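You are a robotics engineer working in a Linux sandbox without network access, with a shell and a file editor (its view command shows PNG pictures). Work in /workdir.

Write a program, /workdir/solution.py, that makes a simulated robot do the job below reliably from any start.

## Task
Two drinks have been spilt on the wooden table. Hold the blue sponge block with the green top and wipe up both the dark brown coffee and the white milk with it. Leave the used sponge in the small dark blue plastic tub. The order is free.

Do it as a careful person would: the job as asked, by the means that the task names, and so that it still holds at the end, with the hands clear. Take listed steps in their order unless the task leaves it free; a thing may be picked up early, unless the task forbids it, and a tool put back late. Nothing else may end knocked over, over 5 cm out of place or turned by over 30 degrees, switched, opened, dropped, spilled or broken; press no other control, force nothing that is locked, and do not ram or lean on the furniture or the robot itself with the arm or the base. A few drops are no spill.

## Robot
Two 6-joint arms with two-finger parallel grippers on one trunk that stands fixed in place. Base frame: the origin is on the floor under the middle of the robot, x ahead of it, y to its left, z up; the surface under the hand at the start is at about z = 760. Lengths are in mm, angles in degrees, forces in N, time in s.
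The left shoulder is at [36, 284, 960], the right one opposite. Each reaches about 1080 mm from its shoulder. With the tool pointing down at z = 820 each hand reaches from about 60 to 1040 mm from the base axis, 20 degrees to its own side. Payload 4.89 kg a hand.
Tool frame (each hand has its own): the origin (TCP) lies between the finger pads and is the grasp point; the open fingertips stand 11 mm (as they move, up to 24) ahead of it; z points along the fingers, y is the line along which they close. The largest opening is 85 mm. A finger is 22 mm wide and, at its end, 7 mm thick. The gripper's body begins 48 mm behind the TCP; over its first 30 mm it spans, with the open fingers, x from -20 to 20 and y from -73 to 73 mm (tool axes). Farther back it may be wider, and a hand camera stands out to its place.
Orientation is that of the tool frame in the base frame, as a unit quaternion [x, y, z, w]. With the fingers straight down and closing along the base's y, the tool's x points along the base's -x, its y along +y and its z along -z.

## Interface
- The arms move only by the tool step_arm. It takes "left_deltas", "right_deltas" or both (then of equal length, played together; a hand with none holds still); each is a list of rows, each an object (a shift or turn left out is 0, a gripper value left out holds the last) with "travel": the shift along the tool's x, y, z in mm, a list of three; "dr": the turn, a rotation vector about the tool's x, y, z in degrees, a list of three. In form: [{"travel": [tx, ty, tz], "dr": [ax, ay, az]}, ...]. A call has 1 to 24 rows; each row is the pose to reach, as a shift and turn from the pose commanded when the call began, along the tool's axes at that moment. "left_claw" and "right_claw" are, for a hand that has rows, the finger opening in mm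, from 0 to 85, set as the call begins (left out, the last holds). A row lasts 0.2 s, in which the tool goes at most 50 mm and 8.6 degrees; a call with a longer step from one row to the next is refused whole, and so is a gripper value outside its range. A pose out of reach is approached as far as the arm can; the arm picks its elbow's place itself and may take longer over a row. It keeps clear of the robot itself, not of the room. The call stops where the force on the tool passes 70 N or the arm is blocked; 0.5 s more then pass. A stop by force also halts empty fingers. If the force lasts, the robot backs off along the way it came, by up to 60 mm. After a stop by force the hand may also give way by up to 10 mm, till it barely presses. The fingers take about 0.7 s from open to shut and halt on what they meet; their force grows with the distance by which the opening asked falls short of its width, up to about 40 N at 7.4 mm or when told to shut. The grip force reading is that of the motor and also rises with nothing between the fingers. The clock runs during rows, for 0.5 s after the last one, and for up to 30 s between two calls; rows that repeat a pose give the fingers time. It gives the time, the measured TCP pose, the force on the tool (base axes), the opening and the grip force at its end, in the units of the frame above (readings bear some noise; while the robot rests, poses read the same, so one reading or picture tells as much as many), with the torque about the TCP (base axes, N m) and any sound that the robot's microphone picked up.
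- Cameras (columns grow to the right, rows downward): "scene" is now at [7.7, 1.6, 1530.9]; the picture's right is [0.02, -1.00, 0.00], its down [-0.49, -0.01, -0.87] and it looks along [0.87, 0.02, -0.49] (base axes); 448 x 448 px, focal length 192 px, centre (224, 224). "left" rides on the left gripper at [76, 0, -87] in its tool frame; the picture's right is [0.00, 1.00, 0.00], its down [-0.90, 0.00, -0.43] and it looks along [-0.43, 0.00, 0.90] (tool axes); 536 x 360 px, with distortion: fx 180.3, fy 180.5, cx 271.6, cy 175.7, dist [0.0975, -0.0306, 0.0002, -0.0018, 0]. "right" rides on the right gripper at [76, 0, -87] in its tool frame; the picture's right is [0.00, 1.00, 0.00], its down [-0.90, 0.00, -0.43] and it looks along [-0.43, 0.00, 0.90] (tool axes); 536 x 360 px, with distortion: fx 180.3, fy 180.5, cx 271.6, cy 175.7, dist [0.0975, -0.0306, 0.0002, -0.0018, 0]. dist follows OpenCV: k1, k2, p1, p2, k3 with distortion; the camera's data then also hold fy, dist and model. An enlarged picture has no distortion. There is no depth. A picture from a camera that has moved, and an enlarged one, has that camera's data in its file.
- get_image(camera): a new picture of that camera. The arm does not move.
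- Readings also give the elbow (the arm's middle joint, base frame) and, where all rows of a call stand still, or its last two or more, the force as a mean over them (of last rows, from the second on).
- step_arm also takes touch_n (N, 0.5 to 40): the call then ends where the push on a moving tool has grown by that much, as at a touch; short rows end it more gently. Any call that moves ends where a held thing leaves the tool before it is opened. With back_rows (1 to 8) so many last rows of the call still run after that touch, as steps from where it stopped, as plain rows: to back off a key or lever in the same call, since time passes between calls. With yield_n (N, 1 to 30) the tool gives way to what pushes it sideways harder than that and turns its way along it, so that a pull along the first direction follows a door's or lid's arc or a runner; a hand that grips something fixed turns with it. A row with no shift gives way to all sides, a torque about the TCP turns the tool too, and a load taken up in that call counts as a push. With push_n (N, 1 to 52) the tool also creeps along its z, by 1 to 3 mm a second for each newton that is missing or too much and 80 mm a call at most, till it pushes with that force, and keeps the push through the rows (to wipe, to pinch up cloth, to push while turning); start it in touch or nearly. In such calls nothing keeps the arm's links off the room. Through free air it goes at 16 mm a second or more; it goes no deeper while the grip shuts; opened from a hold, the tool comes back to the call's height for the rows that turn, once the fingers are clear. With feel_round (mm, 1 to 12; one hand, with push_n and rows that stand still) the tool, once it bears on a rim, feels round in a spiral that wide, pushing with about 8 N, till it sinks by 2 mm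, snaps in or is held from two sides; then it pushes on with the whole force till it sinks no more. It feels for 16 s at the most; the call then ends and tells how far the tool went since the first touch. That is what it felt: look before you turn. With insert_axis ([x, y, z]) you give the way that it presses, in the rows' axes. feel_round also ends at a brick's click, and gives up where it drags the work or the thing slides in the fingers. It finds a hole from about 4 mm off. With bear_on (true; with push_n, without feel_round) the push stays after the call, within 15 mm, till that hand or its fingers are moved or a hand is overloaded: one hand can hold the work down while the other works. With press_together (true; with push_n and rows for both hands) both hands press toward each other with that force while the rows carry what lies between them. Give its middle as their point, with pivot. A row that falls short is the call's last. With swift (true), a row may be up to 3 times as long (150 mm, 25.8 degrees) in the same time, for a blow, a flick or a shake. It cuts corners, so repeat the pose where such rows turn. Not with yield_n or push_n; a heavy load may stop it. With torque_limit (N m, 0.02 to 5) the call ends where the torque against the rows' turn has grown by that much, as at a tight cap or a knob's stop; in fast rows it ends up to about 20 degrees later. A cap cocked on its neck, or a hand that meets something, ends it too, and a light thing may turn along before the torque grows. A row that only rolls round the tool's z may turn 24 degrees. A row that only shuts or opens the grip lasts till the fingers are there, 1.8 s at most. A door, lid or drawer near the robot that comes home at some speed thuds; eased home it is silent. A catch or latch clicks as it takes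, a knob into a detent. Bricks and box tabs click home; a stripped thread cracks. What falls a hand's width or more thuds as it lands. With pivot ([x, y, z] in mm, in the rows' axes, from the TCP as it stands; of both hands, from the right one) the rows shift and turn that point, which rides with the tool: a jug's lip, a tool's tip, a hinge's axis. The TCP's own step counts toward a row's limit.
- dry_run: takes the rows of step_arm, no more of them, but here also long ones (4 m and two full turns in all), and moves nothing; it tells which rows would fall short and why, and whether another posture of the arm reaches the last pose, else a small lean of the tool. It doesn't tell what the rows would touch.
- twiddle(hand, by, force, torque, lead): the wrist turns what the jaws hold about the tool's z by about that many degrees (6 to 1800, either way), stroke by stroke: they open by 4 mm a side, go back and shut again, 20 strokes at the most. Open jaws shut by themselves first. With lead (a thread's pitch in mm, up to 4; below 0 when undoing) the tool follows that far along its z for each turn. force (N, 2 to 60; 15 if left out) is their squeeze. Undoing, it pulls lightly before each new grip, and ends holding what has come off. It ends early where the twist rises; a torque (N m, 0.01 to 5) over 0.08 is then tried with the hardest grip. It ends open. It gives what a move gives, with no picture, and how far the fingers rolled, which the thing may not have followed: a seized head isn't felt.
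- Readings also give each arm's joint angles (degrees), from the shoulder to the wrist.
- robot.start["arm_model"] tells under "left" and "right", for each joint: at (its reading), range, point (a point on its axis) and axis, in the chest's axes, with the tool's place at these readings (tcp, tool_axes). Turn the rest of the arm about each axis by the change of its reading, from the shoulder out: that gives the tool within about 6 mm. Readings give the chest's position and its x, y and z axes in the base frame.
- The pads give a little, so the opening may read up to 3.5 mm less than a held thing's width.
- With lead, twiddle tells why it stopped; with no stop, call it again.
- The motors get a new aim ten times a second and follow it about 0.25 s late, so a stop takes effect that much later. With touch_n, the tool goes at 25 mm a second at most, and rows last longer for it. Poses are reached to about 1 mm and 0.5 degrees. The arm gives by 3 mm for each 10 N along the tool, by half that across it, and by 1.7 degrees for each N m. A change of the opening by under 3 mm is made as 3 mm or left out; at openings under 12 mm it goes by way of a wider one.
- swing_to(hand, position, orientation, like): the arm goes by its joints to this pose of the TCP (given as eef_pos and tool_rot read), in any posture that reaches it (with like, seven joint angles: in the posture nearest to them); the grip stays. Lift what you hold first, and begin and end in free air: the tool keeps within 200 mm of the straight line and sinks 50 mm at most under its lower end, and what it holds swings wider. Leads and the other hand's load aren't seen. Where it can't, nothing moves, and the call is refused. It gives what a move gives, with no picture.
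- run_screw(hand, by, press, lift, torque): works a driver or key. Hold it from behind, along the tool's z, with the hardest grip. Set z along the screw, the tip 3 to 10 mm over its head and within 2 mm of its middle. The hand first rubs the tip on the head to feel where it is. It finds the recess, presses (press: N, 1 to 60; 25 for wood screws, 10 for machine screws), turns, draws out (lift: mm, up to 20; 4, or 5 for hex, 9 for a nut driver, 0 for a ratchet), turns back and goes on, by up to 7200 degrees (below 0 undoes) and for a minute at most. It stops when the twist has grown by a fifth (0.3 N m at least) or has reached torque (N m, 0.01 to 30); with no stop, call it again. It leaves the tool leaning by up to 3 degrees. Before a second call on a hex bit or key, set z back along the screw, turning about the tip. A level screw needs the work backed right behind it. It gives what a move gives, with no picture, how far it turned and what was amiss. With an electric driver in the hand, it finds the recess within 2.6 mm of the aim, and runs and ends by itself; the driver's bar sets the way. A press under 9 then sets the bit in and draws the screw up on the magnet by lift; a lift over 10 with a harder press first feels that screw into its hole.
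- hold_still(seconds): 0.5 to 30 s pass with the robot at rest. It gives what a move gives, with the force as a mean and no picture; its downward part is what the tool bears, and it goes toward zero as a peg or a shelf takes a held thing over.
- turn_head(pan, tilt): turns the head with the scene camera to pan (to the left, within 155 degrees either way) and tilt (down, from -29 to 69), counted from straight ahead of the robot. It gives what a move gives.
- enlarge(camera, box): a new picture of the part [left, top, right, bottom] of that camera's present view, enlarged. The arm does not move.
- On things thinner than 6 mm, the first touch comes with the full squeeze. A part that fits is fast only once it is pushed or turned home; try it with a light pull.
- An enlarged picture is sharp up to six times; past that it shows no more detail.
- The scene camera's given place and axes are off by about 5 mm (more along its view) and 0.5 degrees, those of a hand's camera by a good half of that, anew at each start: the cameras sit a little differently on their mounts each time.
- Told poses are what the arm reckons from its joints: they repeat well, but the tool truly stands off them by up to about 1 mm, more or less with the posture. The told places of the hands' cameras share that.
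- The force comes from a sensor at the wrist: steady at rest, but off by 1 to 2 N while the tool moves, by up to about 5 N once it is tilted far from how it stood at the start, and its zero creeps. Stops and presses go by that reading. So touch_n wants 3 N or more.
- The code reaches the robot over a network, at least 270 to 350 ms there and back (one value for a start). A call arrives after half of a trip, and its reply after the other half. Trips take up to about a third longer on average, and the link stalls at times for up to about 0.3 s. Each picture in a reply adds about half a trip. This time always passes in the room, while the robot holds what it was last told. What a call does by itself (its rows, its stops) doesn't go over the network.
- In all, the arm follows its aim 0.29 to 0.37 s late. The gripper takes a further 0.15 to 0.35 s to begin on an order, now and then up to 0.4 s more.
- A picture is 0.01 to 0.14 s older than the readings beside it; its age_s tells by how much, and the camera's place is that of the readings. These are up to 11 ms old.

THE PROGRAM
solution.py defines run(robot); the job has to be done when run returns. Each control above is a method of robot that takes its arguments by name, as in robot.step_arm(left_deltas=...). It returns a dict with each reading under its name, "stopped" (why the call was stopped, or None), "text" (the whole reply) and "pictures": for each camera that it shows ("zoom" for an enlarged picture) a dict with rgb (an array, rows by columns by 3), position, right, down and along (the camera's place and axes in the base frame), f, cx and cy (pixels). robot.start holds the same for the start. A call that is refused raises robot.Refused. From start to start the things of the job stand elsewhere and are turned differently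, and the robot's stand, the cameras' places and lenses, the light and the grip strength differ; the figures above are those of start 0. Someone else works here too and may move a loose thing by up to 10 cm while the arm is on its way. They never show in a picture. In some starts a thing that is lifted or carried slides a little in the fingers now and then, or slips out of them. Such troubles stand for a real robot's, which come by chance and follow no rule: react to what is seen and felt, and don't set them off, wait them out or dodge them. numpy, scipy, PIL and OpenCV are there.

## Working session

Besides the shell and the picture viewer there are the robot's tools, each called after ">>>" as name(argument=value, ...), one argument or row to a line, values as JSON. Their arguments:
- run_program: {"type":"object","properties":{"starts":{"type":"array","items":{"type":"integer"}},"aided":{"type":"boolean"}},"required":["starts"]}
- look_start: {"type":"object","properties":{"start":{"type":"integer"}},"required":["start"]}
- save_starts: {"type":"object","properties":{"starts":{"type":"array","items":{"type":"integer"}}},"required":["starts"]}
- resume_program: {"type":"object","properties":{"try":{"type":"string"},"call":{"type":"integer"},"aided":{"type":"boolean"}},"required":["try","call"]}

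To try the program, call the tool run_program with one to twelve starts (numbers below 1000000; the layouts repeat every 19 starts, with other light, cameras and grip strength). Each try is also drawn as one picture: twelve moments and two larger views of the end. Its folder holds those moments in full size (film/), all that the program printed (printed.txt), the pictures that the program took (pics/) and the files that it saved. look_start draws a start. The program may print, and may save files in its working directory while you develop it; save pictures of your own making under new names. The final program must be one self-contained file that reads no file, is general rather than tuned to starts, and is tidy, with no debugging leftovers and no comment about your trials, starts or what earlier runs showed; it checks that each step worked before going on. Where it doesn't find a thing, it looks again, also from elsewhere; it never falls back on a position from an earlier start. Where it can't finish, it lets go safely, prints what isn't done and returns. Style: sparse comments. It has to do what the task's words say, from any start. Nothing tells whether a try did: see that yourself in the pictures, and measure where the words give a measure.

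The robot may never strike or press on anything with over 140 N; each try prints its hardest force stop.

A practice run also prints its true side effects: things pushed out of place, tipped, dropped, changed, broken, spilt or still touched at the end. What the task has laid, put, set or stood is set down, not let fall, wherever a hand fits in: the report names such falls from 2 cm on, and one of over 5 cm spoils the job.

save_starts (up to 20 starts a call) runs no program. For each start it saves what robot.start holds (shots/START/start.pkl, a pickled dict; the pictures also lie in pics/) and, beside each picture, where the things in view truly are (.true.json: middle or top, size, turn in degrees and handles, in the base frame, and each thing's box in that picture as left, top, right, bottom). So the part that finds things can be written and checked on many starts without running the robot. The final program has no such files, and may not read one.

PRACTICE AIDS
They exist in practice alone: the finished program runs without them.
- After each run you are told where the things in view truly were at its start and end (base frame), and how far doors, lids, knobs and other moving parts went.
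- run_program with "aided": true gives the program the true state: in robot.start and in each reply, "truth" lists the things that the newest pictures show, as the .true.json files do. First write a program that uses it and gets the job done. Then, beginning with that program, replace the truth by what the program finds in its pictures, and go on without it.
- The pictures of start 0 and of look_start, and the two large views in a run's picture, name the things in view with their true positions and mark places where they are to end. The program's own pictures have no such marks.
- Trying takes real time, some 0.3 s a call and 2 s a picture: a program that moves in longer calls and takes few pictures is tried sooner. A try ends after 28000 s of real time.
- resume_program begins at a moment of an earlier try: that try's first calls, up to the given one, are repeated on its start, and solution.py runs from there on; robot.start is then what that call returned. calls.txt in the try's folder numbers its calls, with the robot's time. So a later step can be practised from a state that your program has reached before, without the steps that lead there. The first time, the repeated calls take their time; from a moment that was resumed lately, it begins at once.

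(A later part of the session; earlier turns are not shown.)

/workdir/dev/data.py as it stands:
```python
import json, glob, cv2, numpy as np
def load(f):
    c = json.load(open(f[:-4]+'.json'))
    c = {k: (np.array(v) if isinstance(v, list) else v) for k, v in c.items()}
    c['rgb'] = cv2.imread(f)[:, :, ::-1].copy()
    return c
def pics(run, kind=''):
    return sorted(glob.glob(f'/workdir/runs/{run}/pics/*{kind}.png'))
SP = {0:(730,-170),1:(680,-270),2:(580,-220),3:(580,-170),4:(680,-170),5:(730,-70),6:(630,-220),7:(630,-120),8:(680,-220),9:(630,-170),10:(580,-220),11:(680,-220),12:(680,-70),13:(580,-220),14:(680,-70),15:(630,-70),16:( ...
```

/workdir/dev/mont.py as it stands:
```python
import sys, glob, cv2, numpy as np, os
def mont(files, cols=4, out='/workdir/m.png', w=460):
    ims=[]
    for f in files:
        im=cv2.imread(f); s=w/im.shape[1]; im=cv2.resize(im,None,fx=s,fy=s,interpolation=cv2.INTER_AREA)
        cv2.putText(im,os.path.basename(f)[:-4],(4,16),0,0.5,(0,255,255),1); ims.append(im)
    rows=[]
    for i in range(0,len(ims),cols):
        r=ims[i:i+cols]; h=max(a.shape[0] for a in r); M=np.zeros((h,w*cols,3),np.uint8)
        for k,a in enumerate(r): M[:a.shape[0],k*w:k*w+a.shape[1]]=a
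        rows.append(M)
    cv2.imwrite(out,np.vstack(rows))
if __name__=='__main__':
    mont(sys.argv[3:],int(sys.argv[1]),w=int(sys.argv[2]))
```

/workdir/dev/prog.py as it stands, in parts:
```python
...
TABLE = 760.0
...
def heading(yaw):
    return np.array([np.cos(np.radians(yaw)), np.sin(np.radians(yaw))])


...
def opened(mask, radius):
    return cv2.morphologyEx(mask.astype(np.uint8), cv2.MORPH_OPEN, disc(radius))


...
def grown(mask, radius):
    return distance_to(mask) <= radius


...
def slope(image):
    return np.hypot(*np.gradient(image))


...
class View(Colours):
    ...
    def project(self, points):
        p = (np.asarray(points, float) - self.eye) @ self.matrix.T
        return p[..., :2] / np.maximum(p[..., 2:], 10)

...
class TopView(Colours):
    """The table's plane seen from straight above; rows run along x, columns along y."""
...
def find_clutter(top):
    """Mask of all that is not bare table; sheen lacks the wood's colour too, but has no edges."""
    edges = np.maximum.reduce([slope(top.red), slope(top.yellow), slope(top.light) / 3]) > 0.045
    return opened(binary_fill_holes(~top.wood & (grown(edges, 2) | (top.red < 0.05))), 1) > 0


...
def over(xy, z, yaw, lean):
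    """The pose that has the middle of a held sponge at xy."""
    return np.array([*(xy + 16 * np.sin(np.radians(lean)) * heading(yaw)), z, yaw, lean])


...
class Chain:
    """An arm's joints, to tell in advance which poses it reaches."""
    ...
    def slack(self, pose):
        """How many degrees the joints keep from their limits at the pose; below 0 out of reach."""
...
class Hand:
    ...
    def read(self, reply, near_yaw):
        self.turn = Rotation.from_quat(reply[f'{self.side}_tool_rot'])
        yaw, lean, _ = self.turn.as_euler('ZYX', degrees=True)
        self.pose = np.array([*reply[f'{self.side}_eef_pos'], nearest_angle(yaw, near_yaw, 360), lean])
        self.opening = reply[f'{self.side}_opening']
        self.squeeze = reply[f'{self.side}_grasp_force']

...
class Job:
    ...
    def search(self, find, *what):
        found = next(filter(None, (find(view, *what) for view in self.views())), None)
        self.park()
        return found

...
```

```bash
cd /workdir; for s in 103 104 105 106 107 108 109 110 111 112 113 114; do echo "== $s"; grep -h "looks_dry" runs/009_start$s/log.txt | cut -c7-; done; cut -c1-260 runs/009_start113/log.txt | grep -v "wipe l"; tail -18 runs/009_start114/log.txt | cut -c1-200;  tail -18 runs/009_start107/log.txt | cut -c1-200
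```

```text
== 103
looks_dry False change 0.017 mean [0.0023 0.0049 0.0082] wet 0.14
looks_dry True change 0.006 mean [-0.0001 -0.0003  0.0002] wet 0.14
looks_dry False change 0.082 mean [-0.0024 -0.0111 -0.0435] wet 0.10
looks_dry True change 0.015 mean [-0.0001 -0.0002  0.0009] wet 0.09
== 104
looks_dry False change 0.022 mean [0.0023 0.0048 0.0089] wet 0.12
looks_dry True change 0.011 mean [-0.0002  0.0003  0.0004] wet 0.11
looks_dry False change 0.092 mean [-0.003  -0.0112 -0.0519] wet 0.12
looks_dry True change 0.015 mean [ 0.0001 -0.0001  0.0014] wet 0.11
== 105
looks_dry False change 0.017 mean [0.0014 0.0036 0.0071] wet 0.13
looks_dry True change 0.005 mean [ 0.0001 -0.0002  0.0006] wet 0.13
looks_dry False change 0.075 mean [-0.0025 -0.0129 -0.0503] wet 0.12
looks_dry True change 0.011 mean [-0.0005 -0.0001 -0.0003] wet 0.12
== 106
looks_dry False change 0.017 mean [0.0031 0.0053 0.01  ] wet 0.14
looks_dry True change 0.004 mean [-0.0003 -0.0005 -0.0004] wet 0.13
looks_dry False change 0.069 mean [-0.0025 -0.0107 -0.043 ] wet 0.11
looks_dry True change 0.010 mean [0.0004 0.0006 0.0005] wet 0.11
== 107
looks_dry False change 0.017 mean [0.0004 0.0034 0.0074] wet 0.07
looks_dry True change 0.011 mean [0.0006 0.0005 0.0012] wet 0.06
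looks_dry False change 0.112 mean [-0.0037 -0.0139 -0.0645] wet 0.11
looks_dry True change 0.010 mean [ 0.0001 -0.0003  0.0012] wet 0.11
== 108
looks_dry False change 0.019 mean [0.0033 0.0057 0.0086] wet 0.14
looks_dry True change 0.007 mean [-0.0004 -0.0013 -0.0003] wet 0.13
looks_dry False change 0.083 mean [-0.0029 -0.0128 -0.049 ] wet 0.10
looks_dry True change 0.015 mean [-0.0007 -0.0007 -0.0004] wet 0.10
== 109
looks_dry False change 0.026 mean [0.0036 0.0046 0.0096] wet 0.08
looks_dry True change 0.015 mean [-0.0004  0.001  -0.0004] wet 0.07
looks_dry False change 0.106 mean [-0.0036 -0.0137 -0.0611] wet 0.12
looks_dry True change 0.026 mean [-0.0004  0.0002 -0.0014] wet 0.12
== 110
looks_dry False change 0.032 mean [0.0019 0.0038 0.0063] wet 0.08
looks_dry True change 0.008 mean [-0.0001  0.0003  0.0004] wet 0.08
looks_dry False change 0.110 mean [-0.0058 -0.0181 -0.0662] wet 0.04
looks_dry True change 0.008 mean [ 0.      0.0002 -0.    ] wet 0.04
== 111
looks_dry False change 0.018 mean [0.0015 0.0042 0.0076] wet 0.13
looks_dry True change 0.005 mean [0.0005 0.0004 0.0005] wet 0.13
looks_dry False change 0.076 mean [-0.0037 -0.0131 -0.0503] wet 0.10
looks_dry True change 0.013 mean [0.0006 0.0009 0.0011] wet 0.11
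== 112
looks_dry True change 0.018 mean [ 0.0008  0.0008 -0.001 ] wet 0.12
looks_dry False change 0.212 mean [-0.0021 -0.0108 -0.0444] wet 0.07
looks_dry True change 0.027 mean [-0.0014 -0.0011 -0.003 ] wet 0.07
== 113
looks_dry False change 0.037 mean [0.0089 0.0146 0.0246] wet 0.13
looks_dry True change 0.008 mean [-0.0004 -0.0005 -0.0009] wet 0.12
looks_dry False change 0.067 mean [-0.0021 -0.0098 -0.0364] wet 0.10
looks_dry True change 0.012 mean [ 0.0001  0.0003 -0.0003] wet 0.10
== 114
looks_dry False change 0.022 mean [0.0029 0.0049 0.0084] wet 0.11
looks_dry True change 0.005 mean [-0.0001  0.0009  0.0008] wet 0.11
looks_dry False change 0.094 mean [-0.0011 -0.0098 -0.0441] wet 0.12
looks_dry True change 0.010 mean [0.0002 0.0005 0.0002] wet 0.12
1 2.5 park<park<let_go l 8 {} [429.8, 519.9, 1060.2] [-180.    0.] F [0.2, 0.1, 0.0] op 85.2 0.1 el 116.8  
2 5.2 park<park<let_go r 8 {} [429.8, -519.9, 1059.5] [-180.    0.] F [-0.2, 1.3, 0.6] op 85.2 0.0 el 116.8  
3 survey<<module><_run_code turn_head
4 survey<<module><_run_code get_image
5 scene<survey<<module> enlarge
      find_spill coffee [757.1 -56.8] 4004 c 0.78
      find_spill milk [755. 143.] 5556 c 1.45
      find_tub [1007.9   93.6] yaw 90.0 m 0.97 size [215. 127.  91.]
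      find_sponge [ 736.5 -226.1] yaw 90.0 m 0.98 size [90. 60. 32.]
6 12.6 look_down_on<measure_spills<pick_up r 14 {} [723.1, -57.1, 998.7] [180. -10.] F [0.1, 1.3, 1.4] op 85.2 0.0 el 49.0  
7 look<look_down_on<measure_spills get_image
      find_spill coffee [748.9 -53.6] 4212 c 0.68
8 15.6 look_down_on<measure_spills<pick_up r 6 {} [635.2, 142.8, 999.8] [180.  -0.] F [-0.4, 0.4, 0.3] op 85.2 0.1 el 46.8  
9 look<look_down_on<measure_spills get_image
      find_spill milk [749.9 145.7] 5496 c 1.27
10 20.0 aim_grip<pick_up r 14 {} [731.4, -225.3, 890.8] [-90.  11.] F [0.1, 0.7, 1.1] op 85.2 0.1 el 85.7  
11 look<aim_grip<pick_up get_image
      find_sponge [ 732.5 -220.1] yaw 91.0 m 1.01 size [90. 60. 32.]
12 22.4 aim_grip<pick_up r 3 {} [733.2, -223.1, 832.0] [-89.  10.] F [-0.4, 1.0, 1.6] op 85.2 0.2 el 87.9  
13 look<aim_grip<pick_up get_image
      find_sponge [ 731.7 -221. ] yaw 89.5 m 1.02 size [90. 60. 32.]
14 26.1 aim_grip<pick_up r 2 {'touch_n': 5} [731.3, -224.2, 791.5] [-90.  10.] F [-0.1, 0.6, 1.2] op 85.2 0.1 el 89.8  
15 look<aim_grip<pick_up get_image
      find_sponge [ 731.2 -221.7] yaw 90.0 m 1.03 size [90. 60. 32.]
16 29.3 set_claw<pick_up r 3 {'right_claw': np.float64(37.2)} [731.7, -224.6, 794.2] [-90.  10.] F [-1.1, 0.2, 6.2] op 39.7 8.5 el 89.9  
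17 30.9 pick_up r 2 {} [731.7, -223.6, 821.0] [-90.  10.] F [-0.7, 0.8, 0.4] op 38.8 7.1 el 88.4  
18 36.7 carry<touch_down<wipe r 24 {} [786.9, -94.2, 913.4] [124.  10.] F [0.3, 0.2, -0.3] op 38.8 6.7 el 61.0  
19 39.4 carry<touch_down<wipe r 8 {} [799.2, -63.0, 809.4] [90. 10.] F [0.9, 1.1, -0.1] op 38.8 7.0 el 51.7  
20 41.3 touch_down<wipe r 1 {'touch_n': 4} [799.7, -63.1, 799.2] [90. 10.] F [0.4, 0.4, 1.3] op 39.1 7.4 el 51.9 stopped in row 1 (right hand): the force on the tool changed by as much as was asked; the commanded pose now lies on the row's line, as far along a
21 47.1 wipe r 24 {'push_n': 7.0} [701.1, -45.5, 790.6] [90. 10.] F [1.5, -3.8, 8.0] op 39.7 9.5 el 72.8  
22 53.0 wipe r 24 {'push_n': 7.0} [798.3, -58.9, 791.7] [90.  9.] F [-1.2, 5.9, 6.1] op 39.7 9.4 el 52.2  
23 58.9 wipe r 24 {'push_n': 7.0} [702.8, -45.5, 790.3] [90. 11.] F [1.9, -4.1, 8.2] op 39.7 8.3 el 72.4  
24 64.8 wipe r 24 {'push_n': 7.0} [798.1, -58.9, 791.6] [90.  9.] F [-0.8, 4.6, 6.4] op 39.7 8.8 el 52.1  
25 68.7 wipe r 14 {'push_n': 7.0} [797.9, -43.5, 790.2] [90. 10.] F [-5.3, 1.0, 7.2] op 40.0 9.5 el 48.6  
26 73.0 carry<wipe r 16 {} [681.3, -307.8, 819.5] [90. 10.] F [-0.1, 1.3, -0.4] op 38.8 7.4 el 98.4  
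27 scene<wipe<<module> enlarge
28 77.4 carry<touch_down<wipe r 14 {} [806.8, -70.0, 812.4] [90. 10.] F [0.6, 0.7, 0.4] op 38.8 6.7 el 50.7  
29 79.3 touch_down<wipe r 1 {'touch_n': 4} [807.0, -69.8, 798.3] [90. 10.] F [0.7, 1.3, 0.9] op 39.1 7.3 el 51.3 stopped in row 1 (right hand): the force on the tool changed by as much as was asked; the commanded pose now lies on the row's line, as far along a
30 85.3 wipe r 24 {'push_n': 7.0} [711.2, -72.0, 792.5] [90. 10.] F [4.5, 0.3, 5.2] op 39.7 8.5 el 74.3  
31 88.3 wipe r 10 {'push_n': 7.0} [803.1, -33.8, 790.4] [90. 10.] F [-5.0, 1.4, 8.2] op 40.0 9.8 el 45.5  
32 92.6 carry<wipe r 16 {} [680.8, -308.6, 819.5] [90. 10.] F [-0.6, 1.5, -0.2] op 38.8 6.3 el 98.7  
33 scene<wipe<<module> enlarge
      looks_dry False change 0.037 mean [0.0089 0.0146 0.0246] wet 0.13
34 97.0 carry<touch_down<wipe r 14 {} [807.6, -70.1, 810.1] [90. 10.] F [0.1, 1.2, -0.2] op 38.8 6.5 el 50.2  
35 99.0 touch_down<wipe r 1 {'touch_n': 4} [806.6, -70.3, 797.3] [90. 10.] F [-0.1, 1.5, 2.5] op 39.1 7.4 el 51.5 stopped in row 1 (right hand): the force on the tool changed by as much as was asked; the commanded pose now lies on the row's line, as far along 
36 104.8 wipe r 24 {'push_n': 7.0} [711.8, -71.7, 792.3] [90. 10.] F [3.3, 1.5, 3.8] op 39.7 8.1 el 74.3  
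37 110.7 wipe r 24 {'push_n': 7.0} [738.8, -34.7, 788.5] [90. 10.] F [-6.7, 0.5, 9.7] op 40.0 10.5 el 62.6  
38 112.8 wipe r 5 {'push_n': 7.0} [806.5, -33.7, 790.4] [90. 10.] F [-5.5, 1.7, 8.2] op 40.0 9.4 el 45.2  
39 117.1 carry<wipe r 16 {} [681.7, -307.6, 819.8] [90. 10.] F [0.2, 1.1, -0.4] op 38.8 6.6 el 98.3  
40 scene<wipe<<module> enlarge
      looks_dry True change 0.008 mean [-0.0004 -0.0005 -0.0009] wet 0.12
41 122.5 carry<touch_down<wipe r 22 {} [759.3, 205.0, 912.9] [179.  10.] F [-0.2, -0.1, -0.5] op 38.8 7.4 el 4.1  {'right hand out of reach, approached as far as the arm can': 'row 19 (row 19: joint 3 at its end (1 is at the shoulder); short by 8.0 mm and 1.0 
>>> Starting afresh: the right arm fell short.
42 125.2 carry<let_go r 7 {} [716.0, 30.2, 809.8] [179.  10.] F [0.3, 0.7, 0.2] op 38.8 6.8 el 73.7  
43 127.0 let_go r 1 {'touch_n': 3} [717.2, 30.2, 798.4] [179.  10.] F [-0.5, 1.4, 0.7] op 39.1 7.3 el 73.3 stopped in row 1 (right hand): the force on the tool changed by as much as was asked; the commanded pose now lies on the row's line, as far along as t {'
44 129.3 set_claw<let_go r 3 {'right_claw': 75.0} [717.1, 30.2, 798.9] [179.  10.] F [-0.6, 1.5, -0.5] op 75.3 0.1 el 73.3  
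45 133.9 park<park<let_go r 18 {} [428.9, -518.2, 1060.6] [180.   0.] F [-0.8, 0.6, 1.0] op 75.3 0.1 el 117.1  
46 scene<survey<<module> enlarge
      find_tub [1001.    96.5] yaw 90.0 m 0.97 size [215. 127.  91.]
      find_sponge [721.4  26.9] yaw 177.5 m 0.95 size [90. 60. 32.]
47 139.1 aim_grip<pick_up l 15 {} [714.6, 28.3, 889.3] [178.  23.] F [0.0, -0.3, -0.2] op 85.2 0.0 el 88.2  
48 look<aim_grip<pick_up get_image
      find_sponge [718.   31.6] yaw 177.5 m 0.97 size [90. 60. 32.]
49 141.5 aim_grip<pick_up l 3 {} [712.4, 32.3, 832.3] [177.  23.] F [-0.5, -0.5, -0.2] op 85.2 0.0 el 91.0  
50 look<aim_grip<pick_up get_image
      find_sponge [717.7  30.7] yaw 177.5 m 0.97 size [90. 60. 32.]
51 145.1 aim_grip<pick_up l 2 {'touch_n': 5} [711.4, 30.8, 791.5] [177.  23.] F [-0.1, -0.2, -0.1] op 85.2 0.0 el 91.5  
52 look<aim_grip<pick_up get_image
      find_sponge [718.3  28.2] yaw 177.5 m 1.00 size [90. 60. 32.]
53 148.4 set_claw<pick_up l 3 {'left_claw': np.float64(37.2)} [711.4, 30.3, 794.6] [178.  23.] F [-1.8, -0.5, 4.7] op 39.1 8.8 el 91.2  
54 150.8 pick_up l 2 {} [711.3, 31.2, 819.7] [178.  23.] F [-0.3, -0.6, -0.8] op 38.4 6.7 el 91.3  
64 scene<wipe<<module> enlarge
70 scene<wipe<<module> enlarge
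      looks_dry False change 0.067 mean [-0.0021 -0.0098 -0.0364] wet 0.10
77 scene<wipe<<module> enlarge
      looks_dry True change 0.012 mean [ 0.0001  0.0003 -0.0003] wet 0.10
78 scene<aim_at_tub<put_away enlarge
      find_tub [997.5  96.5] yaw 90.0 m 0.98 size [215. 127.  91.]
79 238.1 carry<aim_at_tub<put_away l 17 {} [990.2, 95.7, 909.1] [180.  23.] F [-0.7, -0.5, -0.3] op 39.1 7.1 el 19.5  
80 look<aim_at_tub<put_away get_image
      find_tub [997.9  99.2] yaw 90.0 m 0.99 size [215. 127.  91.]
81 240.0 put_away l 1 {} [992.3, 99.9, 909.7] [-180.   23.] F [-0.6, -0.6, -0.5] op 39.1 7.2 el 19.1  
82 245.8 put_away l 3 {'touch_n': 3} [992.0, 99.5, 800.2] [-180.   23.] F [-0.1, -0.4, 0.5] op 39.1 7.7 el 26.8 stopped in row 3 (left hand): the force on the tool changed by as much as was asked; the commanded pose now lies on the row's line, as far along as 
83 248.0 set_claw<put_away l 3 {'left_claw': 75.0} [992.0, 99.5, 800.7] [180.  23.] F [-0.5, -0.3, -0.3] op 75.3 0.1 el 27.0  
84 250.2 put_away l 5 {} [990.6, 98.8, 908.8] [-180.   23.] F [-0.3, -0.5, -0.4] op 75.3 0.1 el 20.4  
85 look<put_away<<module> get_image
      shows_sponge_in_tub True
86 255.4 park<park l 17 {} [429.9, 519.2, 1059.7] [180.   0.] F [0.2, -0.5, 0.0] op 75.3 0.1 el 117.0  
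>>> Both drinks are wiped up and the sponge is in the tub.
END 255.4
61 189.9 wipe l 16 {'push_n': 7.0} [724.1, 272.4, 787.6] [-180.   23.] F [0.6, -6.5, 9.5] op 39.2 10.2 el 108.2  
62 192.5 carry<wipe l 8 {} [673.2, 433.1, 820.5] [180.  23.] F [0.1, -0.6, -0.5] op 38.5 6.9 el 119.5  
63 scene<wipe<<module> enlarge
      looks_dry True change 0.010 mean [0.0002 0.0005 0.0002] wet 0.12
64 scene<aim_at_tub<put_away enlarge
      find_tub [996.8 152.3] yaw 90.0 m 0.96 size [215. 127.  91.]
65 198.1 carry<aim_at_tub<put_away l 17 {} [990.5, 152.4, 911.0] [180.  23.] F [-0.7, 0.5, -0.2] op 38.5 6.7 el 31.4  
66 look<aim_at_tub<put_away get_image
      find_tub [1002.5  150.9] yaw 91.0 m 0.91 size [215. 127.  91.]
67 199.9 put_away l 1 {} [995.6, 151.8, 911.2] [-179.   23.] F [-0.1, 0.5, -0.2] op 38.5 6.5 el 28.3  
68 205.8 put_away l 3 {'touch_n': 3} [997.0, 150.2, 799.3] [-179.   23.] F [-0.5, 0.6, 1.4] op 38.9 7.1 el 33.4 stopped in row 3 (left hand): the force on the tool changed by as much as was asked; the
69 207.8 set_claw<put_away l 3 {'left_claw': 75.0} [997.0, 150.0, 798.8] [-179.   23.] F [-0.6, 0.0, 0.1] op 75.5 0.1 el 33.5  
70 210.0 put_away l 5 {} [996.4, 151.1, 911.3] [-179.   23.] F [-0.1, 0.1, -0.9] op 75.5 0.0 el 27.9  
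71 look<put_away<<module> get_image
      shows_sponge_in_tub True
72 215.1 park<park l 17 {} [429.1, 517.8, 1061.8] [-180.    0.] F [-0.3, 0.3, -0.1] op 75.5 0.1 el 116.8  
>>> Both drinks are wiped up and the sponge is in the tub.
END 215.1
      looks_dry True change 0.010 mean [ 0.0001 -0.0003  0.0012] wet 0.11
64 scene<aim_at_tub<put_away enlarge
      find_tub [943.6 247.4] yaw 93.0 m 0.87 size [215. 127.  91.]
65 192.4 carry<aim_at_tub<put_away l 15 {} [941.8, 248.0, 911.2] [-177.   10.] F [0.0, 1.1, -0.7] op 38.4 6.6 el 39.8  
66 look<aim_at_tub<put_away get_image
      find_tub [950.4 251. ] yaw 90.0 m 0.86 size [215. 127.  91.]
67 194.4 carry<aim_at_tub<put_away l 2 {} [947.2, 251.2, 910.7] [180.  10.] F [0.5, 0.1, -0.6] op 38.4 6.4 el 38.3  
68 look<aim_at_tub<put_away get_image
      find_tub [950.8 249.9] yaw 90.5 m 0.85 size [215. 127.  91.]
69 196.2 put_away l 1 {} [948.1, 250.2, 910.3] [-180.   10.] F [0.5, 0.6, -0.4] op 38.4 6.2 el 38.0  
70 201.9 put_away l 3 {'touch_n': 3} [948.2, 249.7, 802.4] [-179.   10.] F [0.0, 0.7, 1.4] op 38.7 7.3 el 44.3 stopped in row 3 (left hand): the force on the tool changed by as much as was asked; the 
71 204.1 set_claw<put_away l 3 {'left_claw': 75.0} [947.9, 249.5, 801.6] [-179.   10.] F [0.3, 0.8, -0.1] op 75.5 0.0 el 44.3  
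72 206.1 put_away l 5 {} [948.0, 250.6, 910.3] [-179.   10.] F [0.3, 0.4, -0.6] op 75.5 0.0 el 37.7  
73 look<put_away<<module> get_image
      shows_sponge_in_tub True
74 210.7 park<park l 15 {} [430.6, 520.1, 1060.3] [-180.   -0.] F [0.2, 0.3, 0.2] op 75.5 0.1 el 116.6  
>>> Both drinks are wiped up and the sponge is in the tub.
END 210.7
```

```bash
cd /workdir/dev && cat > t7.py <<'EOF'
from data import *
from prog import *
from mont import mont
fs=[];cs=[]
for s in range(103,115):
    f=pics(f'009_start{s}','left'); 
    cv2.imwrite(f'/tmp/o/h{s}.png',cv2.imread(f[-2])[40:300,110:430]); fs.append(f'/tmp/o/h{s}.png')
    v=View(load(pics(f'009_start{s}','zoom')[0])); top=TopView(v)
    im=cv2.remap(v.rgb,*np.moveaxis(v.project(np.dstack([top.xy,np.full(top.red.shape,TABLE)])).astype(np.float32),-1,0),cv2.INTER_LINEAR)
    old=find_clutter(top)
    edges = np.maximum.reduce([slope(top.red), slope(top.yellow), slope(top.light) / 3]) > 0.045
    new=opened(binary_fill_holes(~top.wood & grown(edges, 2)), 1) > 0
    im[old]=im[old]//2+np.array([127,0,0],np.uint8); im[new]=im[new]//2+np.array([0,127,127],np.uint8)
    cv2.imwrite(f'/tmp/o/c{s}.png',im[::-1,::-1,::-1]); cs.append(f'/tmp/o/c{s}.png')
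mont(fs,4,w=460); mont(cs,3,out='/workdir/m2.png',w=600)
EOF
python3 t7.py
```

```text
(no output)
```

View /workdir/m.png

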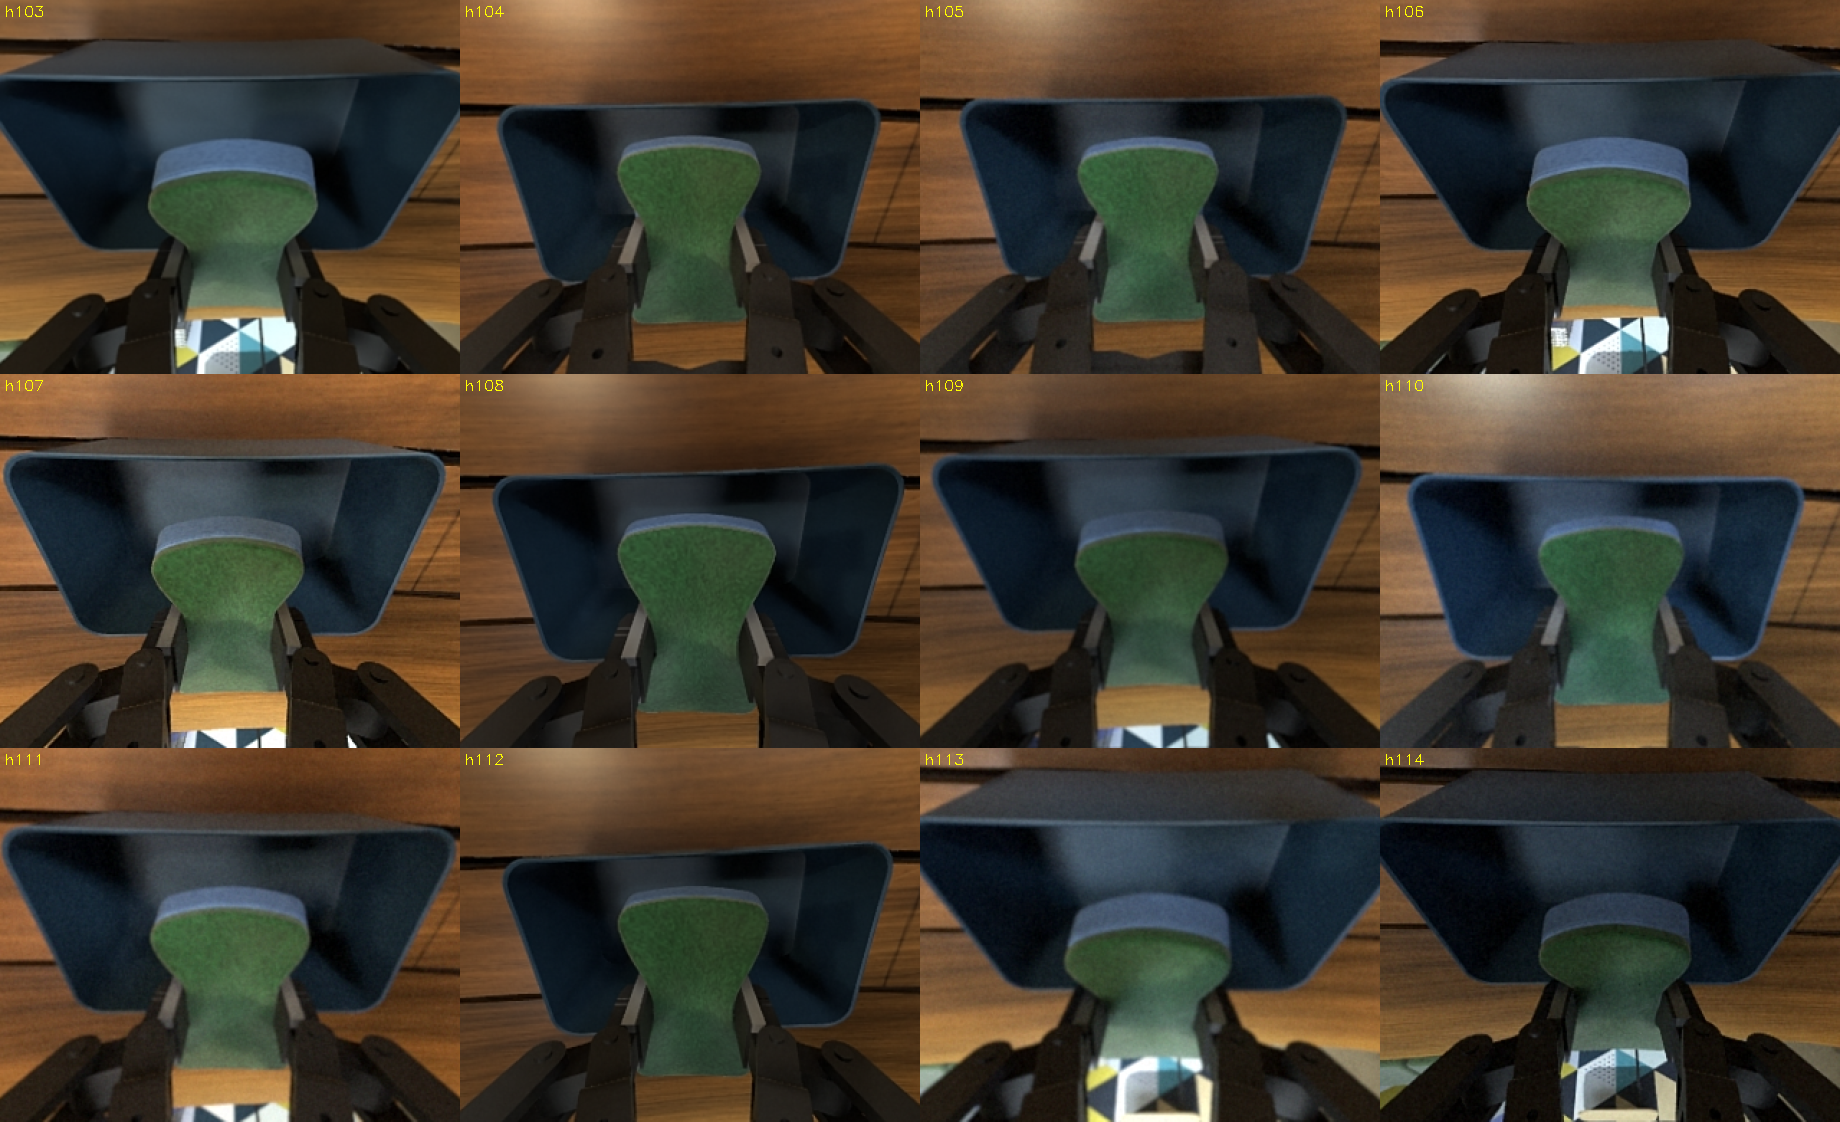

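View /workdir/m2.png

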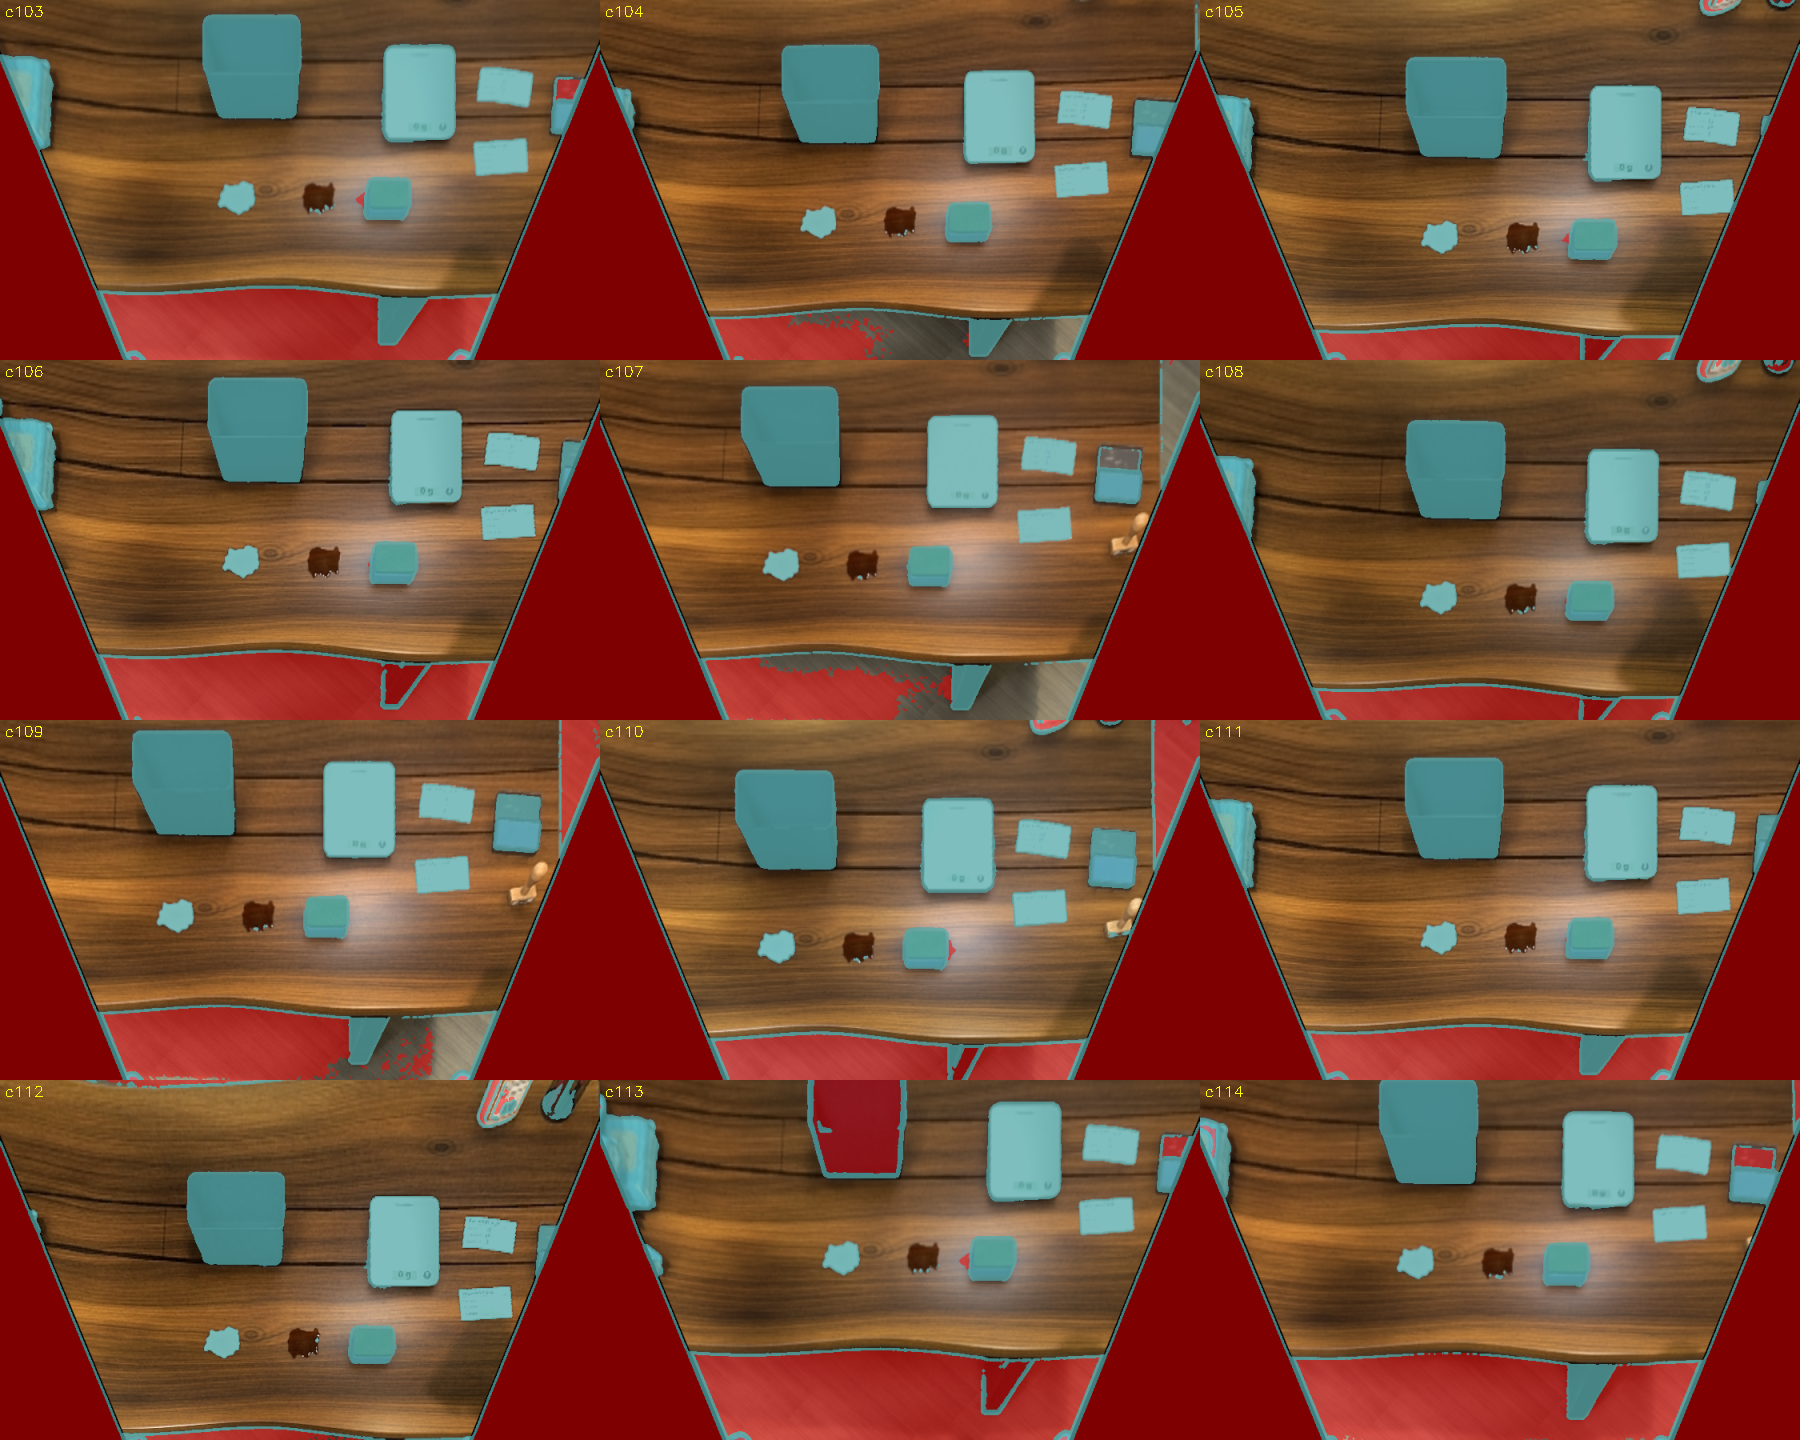

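```bash
cd /workdir/dev && cat > t8.py <<'EOF'
import pickle,re,ast
from data import *
from prog import *
np.set_printoptions(precision=0, suppress=True)
st=pickle.load(open('/workdir/shots/3/start.pkl','rb')); c=Chain(st,'left')
for l in (0,5,18,1,8):
    sp=np.array(SP[l],float)
    print(l,sp,'grip',[[round(c.slack(over(sp,z,90,lean))) for z in (792,892,915)] for lean in (10,18,23,30,36)])
    print('      tub',[[round(c.slack(over(sp+[270+dx,320],912,180,lean))) for dx in (0,50,100)] for lean in (10,18,23,30,36)])
END={103:953,104:901,105:852,106:952,107:956,108:852,109:953,110:904,111:905,112:803,113:1004,114:1009}
for s in range(103,115):
    L=open(f'/workdir/runs/009_start{s}/log.txt').read().split('\n')
    def P(l):
        m=re.search(r'\} (\[.*?\]) \[(.*?)\]',l); return np.r_[ast.literal_eval(m[1]),[float(x) for x in m[2].split()]]
    hov=P([l for l in L if 'carry<aim_at_tub' in l][-1]); rel=P([l for l in L if 'set_claw<put_away' in l][-1]); hang=P([l for l in L if "touch_n': 4" in l][-1])[2]-760
    first=[l for l in L if 'find_sponge' in l][1]
    v=View(load(pics(f'009_start{s}','left')[-2]))
    along=np.arange(-90,90.)
    line=np.c_[hov[:2]+along[:,None]*heading(hov[3]),np.full(len(along),hov[2]-hang+32)]
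    u,w=v.project(line).round().astype(int).T
    g=along[v.green[w.clip(0,359),u]]
    print(s,'lean',hov[4],'hang',round(hang,1),'ends',g.min(),g.max(),'centre from near',g.max()-45,'true',round(rel[0]-END[s],1),'assumed',round(-16*np.sin(np.radians(hov[4])),1),first[18:34],SP[s%19])
EOF
python3 t8.py
```

```text
0 [ 730. -170.] grip [[43, 37, 35], [50, 46, 44], [52, 50, 49], [52, 56, 55], [53, 60, 59]]
      tub [[-1, -1, -1], [12, -1, -1], [27, -1, -1], [39, 9, -1], [46, 25, -1]]
5 [730. -70.] grip [[57, 57, 55], [59, 63, 61], [59, 66, 64], [60, 67, 68], [59, 67, 69]]
      tub [[-1, -1, -1], [30, -1, -1], [39, 7, -1], [48, 28, -1], [55, 38, -1]]
18 [ 730. -220.] grip [[28, 19, 15], [39, 34, 31], [44, 40, 38], [48, 47, 45], [48, 52, 51]]
      tub [[-1, -1, -1], [-1, -1, -1], [16, -1, -1], [32, -1, -1], [40, 13, -1]]
1 [ 680. -270.] grip [[29, 21, 17], [40, 35, 33], [45, 42, 40], [48, 49, 48], [49, 54, 53]]
      tub [[-1, -1, -1], [22, -1, -1], [32, -1, -1], [42, 20, -1], [49, 31, -1]]
8 [ 680. -220.] grip [[44, 39, 36], [51, 48, 46], [53, 53, 51], [53, 59, 58], [53, 61, 62]]
      tub [[8, -1, -1], [33, -1, -1], [41, 16, -1], [50, 32, -1], [55, 40, 13]]
103 lean 18.0 hang 36.7 ends -41.0 48.0 centre from near 3.0 true -5.4 assumed -4.9 [ 682.7 -219.3]  (680, -220)
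104 lean -0.0 hang 41.0 ends -39.0 51.0 centre from near 6.0 true -2.6 assumed 0.0 [ 628.3 -167.2]  (630, -170)
105 lean -0.0 hang 38.6 ends -36.0 50.0 centre from near 5.0 true -3.1 assumed 0.0 [ 578.1 -218.1]  (580, -220)
106 lean 18.0 hang 37.5 ends -39.0 50.0 centre from near 5.0 true -5.5 assumed -4.9 [ 678.2 -217.9]  (680, -220)
107 lean 10.0 hang 37.5 ends -42.0 49.0 centre from near 4.0 true -8.1 assumed -2.8 [676.6 -66.5] ya (680, -70)
108 lean -0.0 hang 39.8 ends -49.0 50.0 centre from near 5.0 true -0.5 assumed 0.0 [ 581.5 -218.1]  (580, -220)
109 lean 10.0 hang 38.7 ends -37.0 50.0 centre from near 5.0 true -3.3 assumed -2.8 [680.  -69.7] ya (680, -70)
110 lean 0.0 hang 37.6 ends -42.0 48.0 centre from near 3.0 true -2.8 assumed -0.0 [629.9 -67.3] ya (630, -70)
111 lean 10.0 hang 36.6 ends -43.0 48.0 centre from near 3.0 true -5.3 assumed -2.8 [ 629.8 -218.6]  (630, -220)
112 lean 0.0 hang 39.4 ends -43.0 50.0 centre from near 5.0 true -0.6 assumed -0.0 [ 531.1 -171.2]  (530, -170)
113 lean 23.0 hang 35.4 ends -51.0 50.0 centre from near 5.0 true -12.0 assumed -6.3 [ 732.5 -220.1]  (730, -220)
114 lean 23.0 hang 36.8 ends -44.0 49.0 centre from near 4.0 true -12.0 assumed -6.3 [ 732.1 -166.6]  (730, -170)
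```

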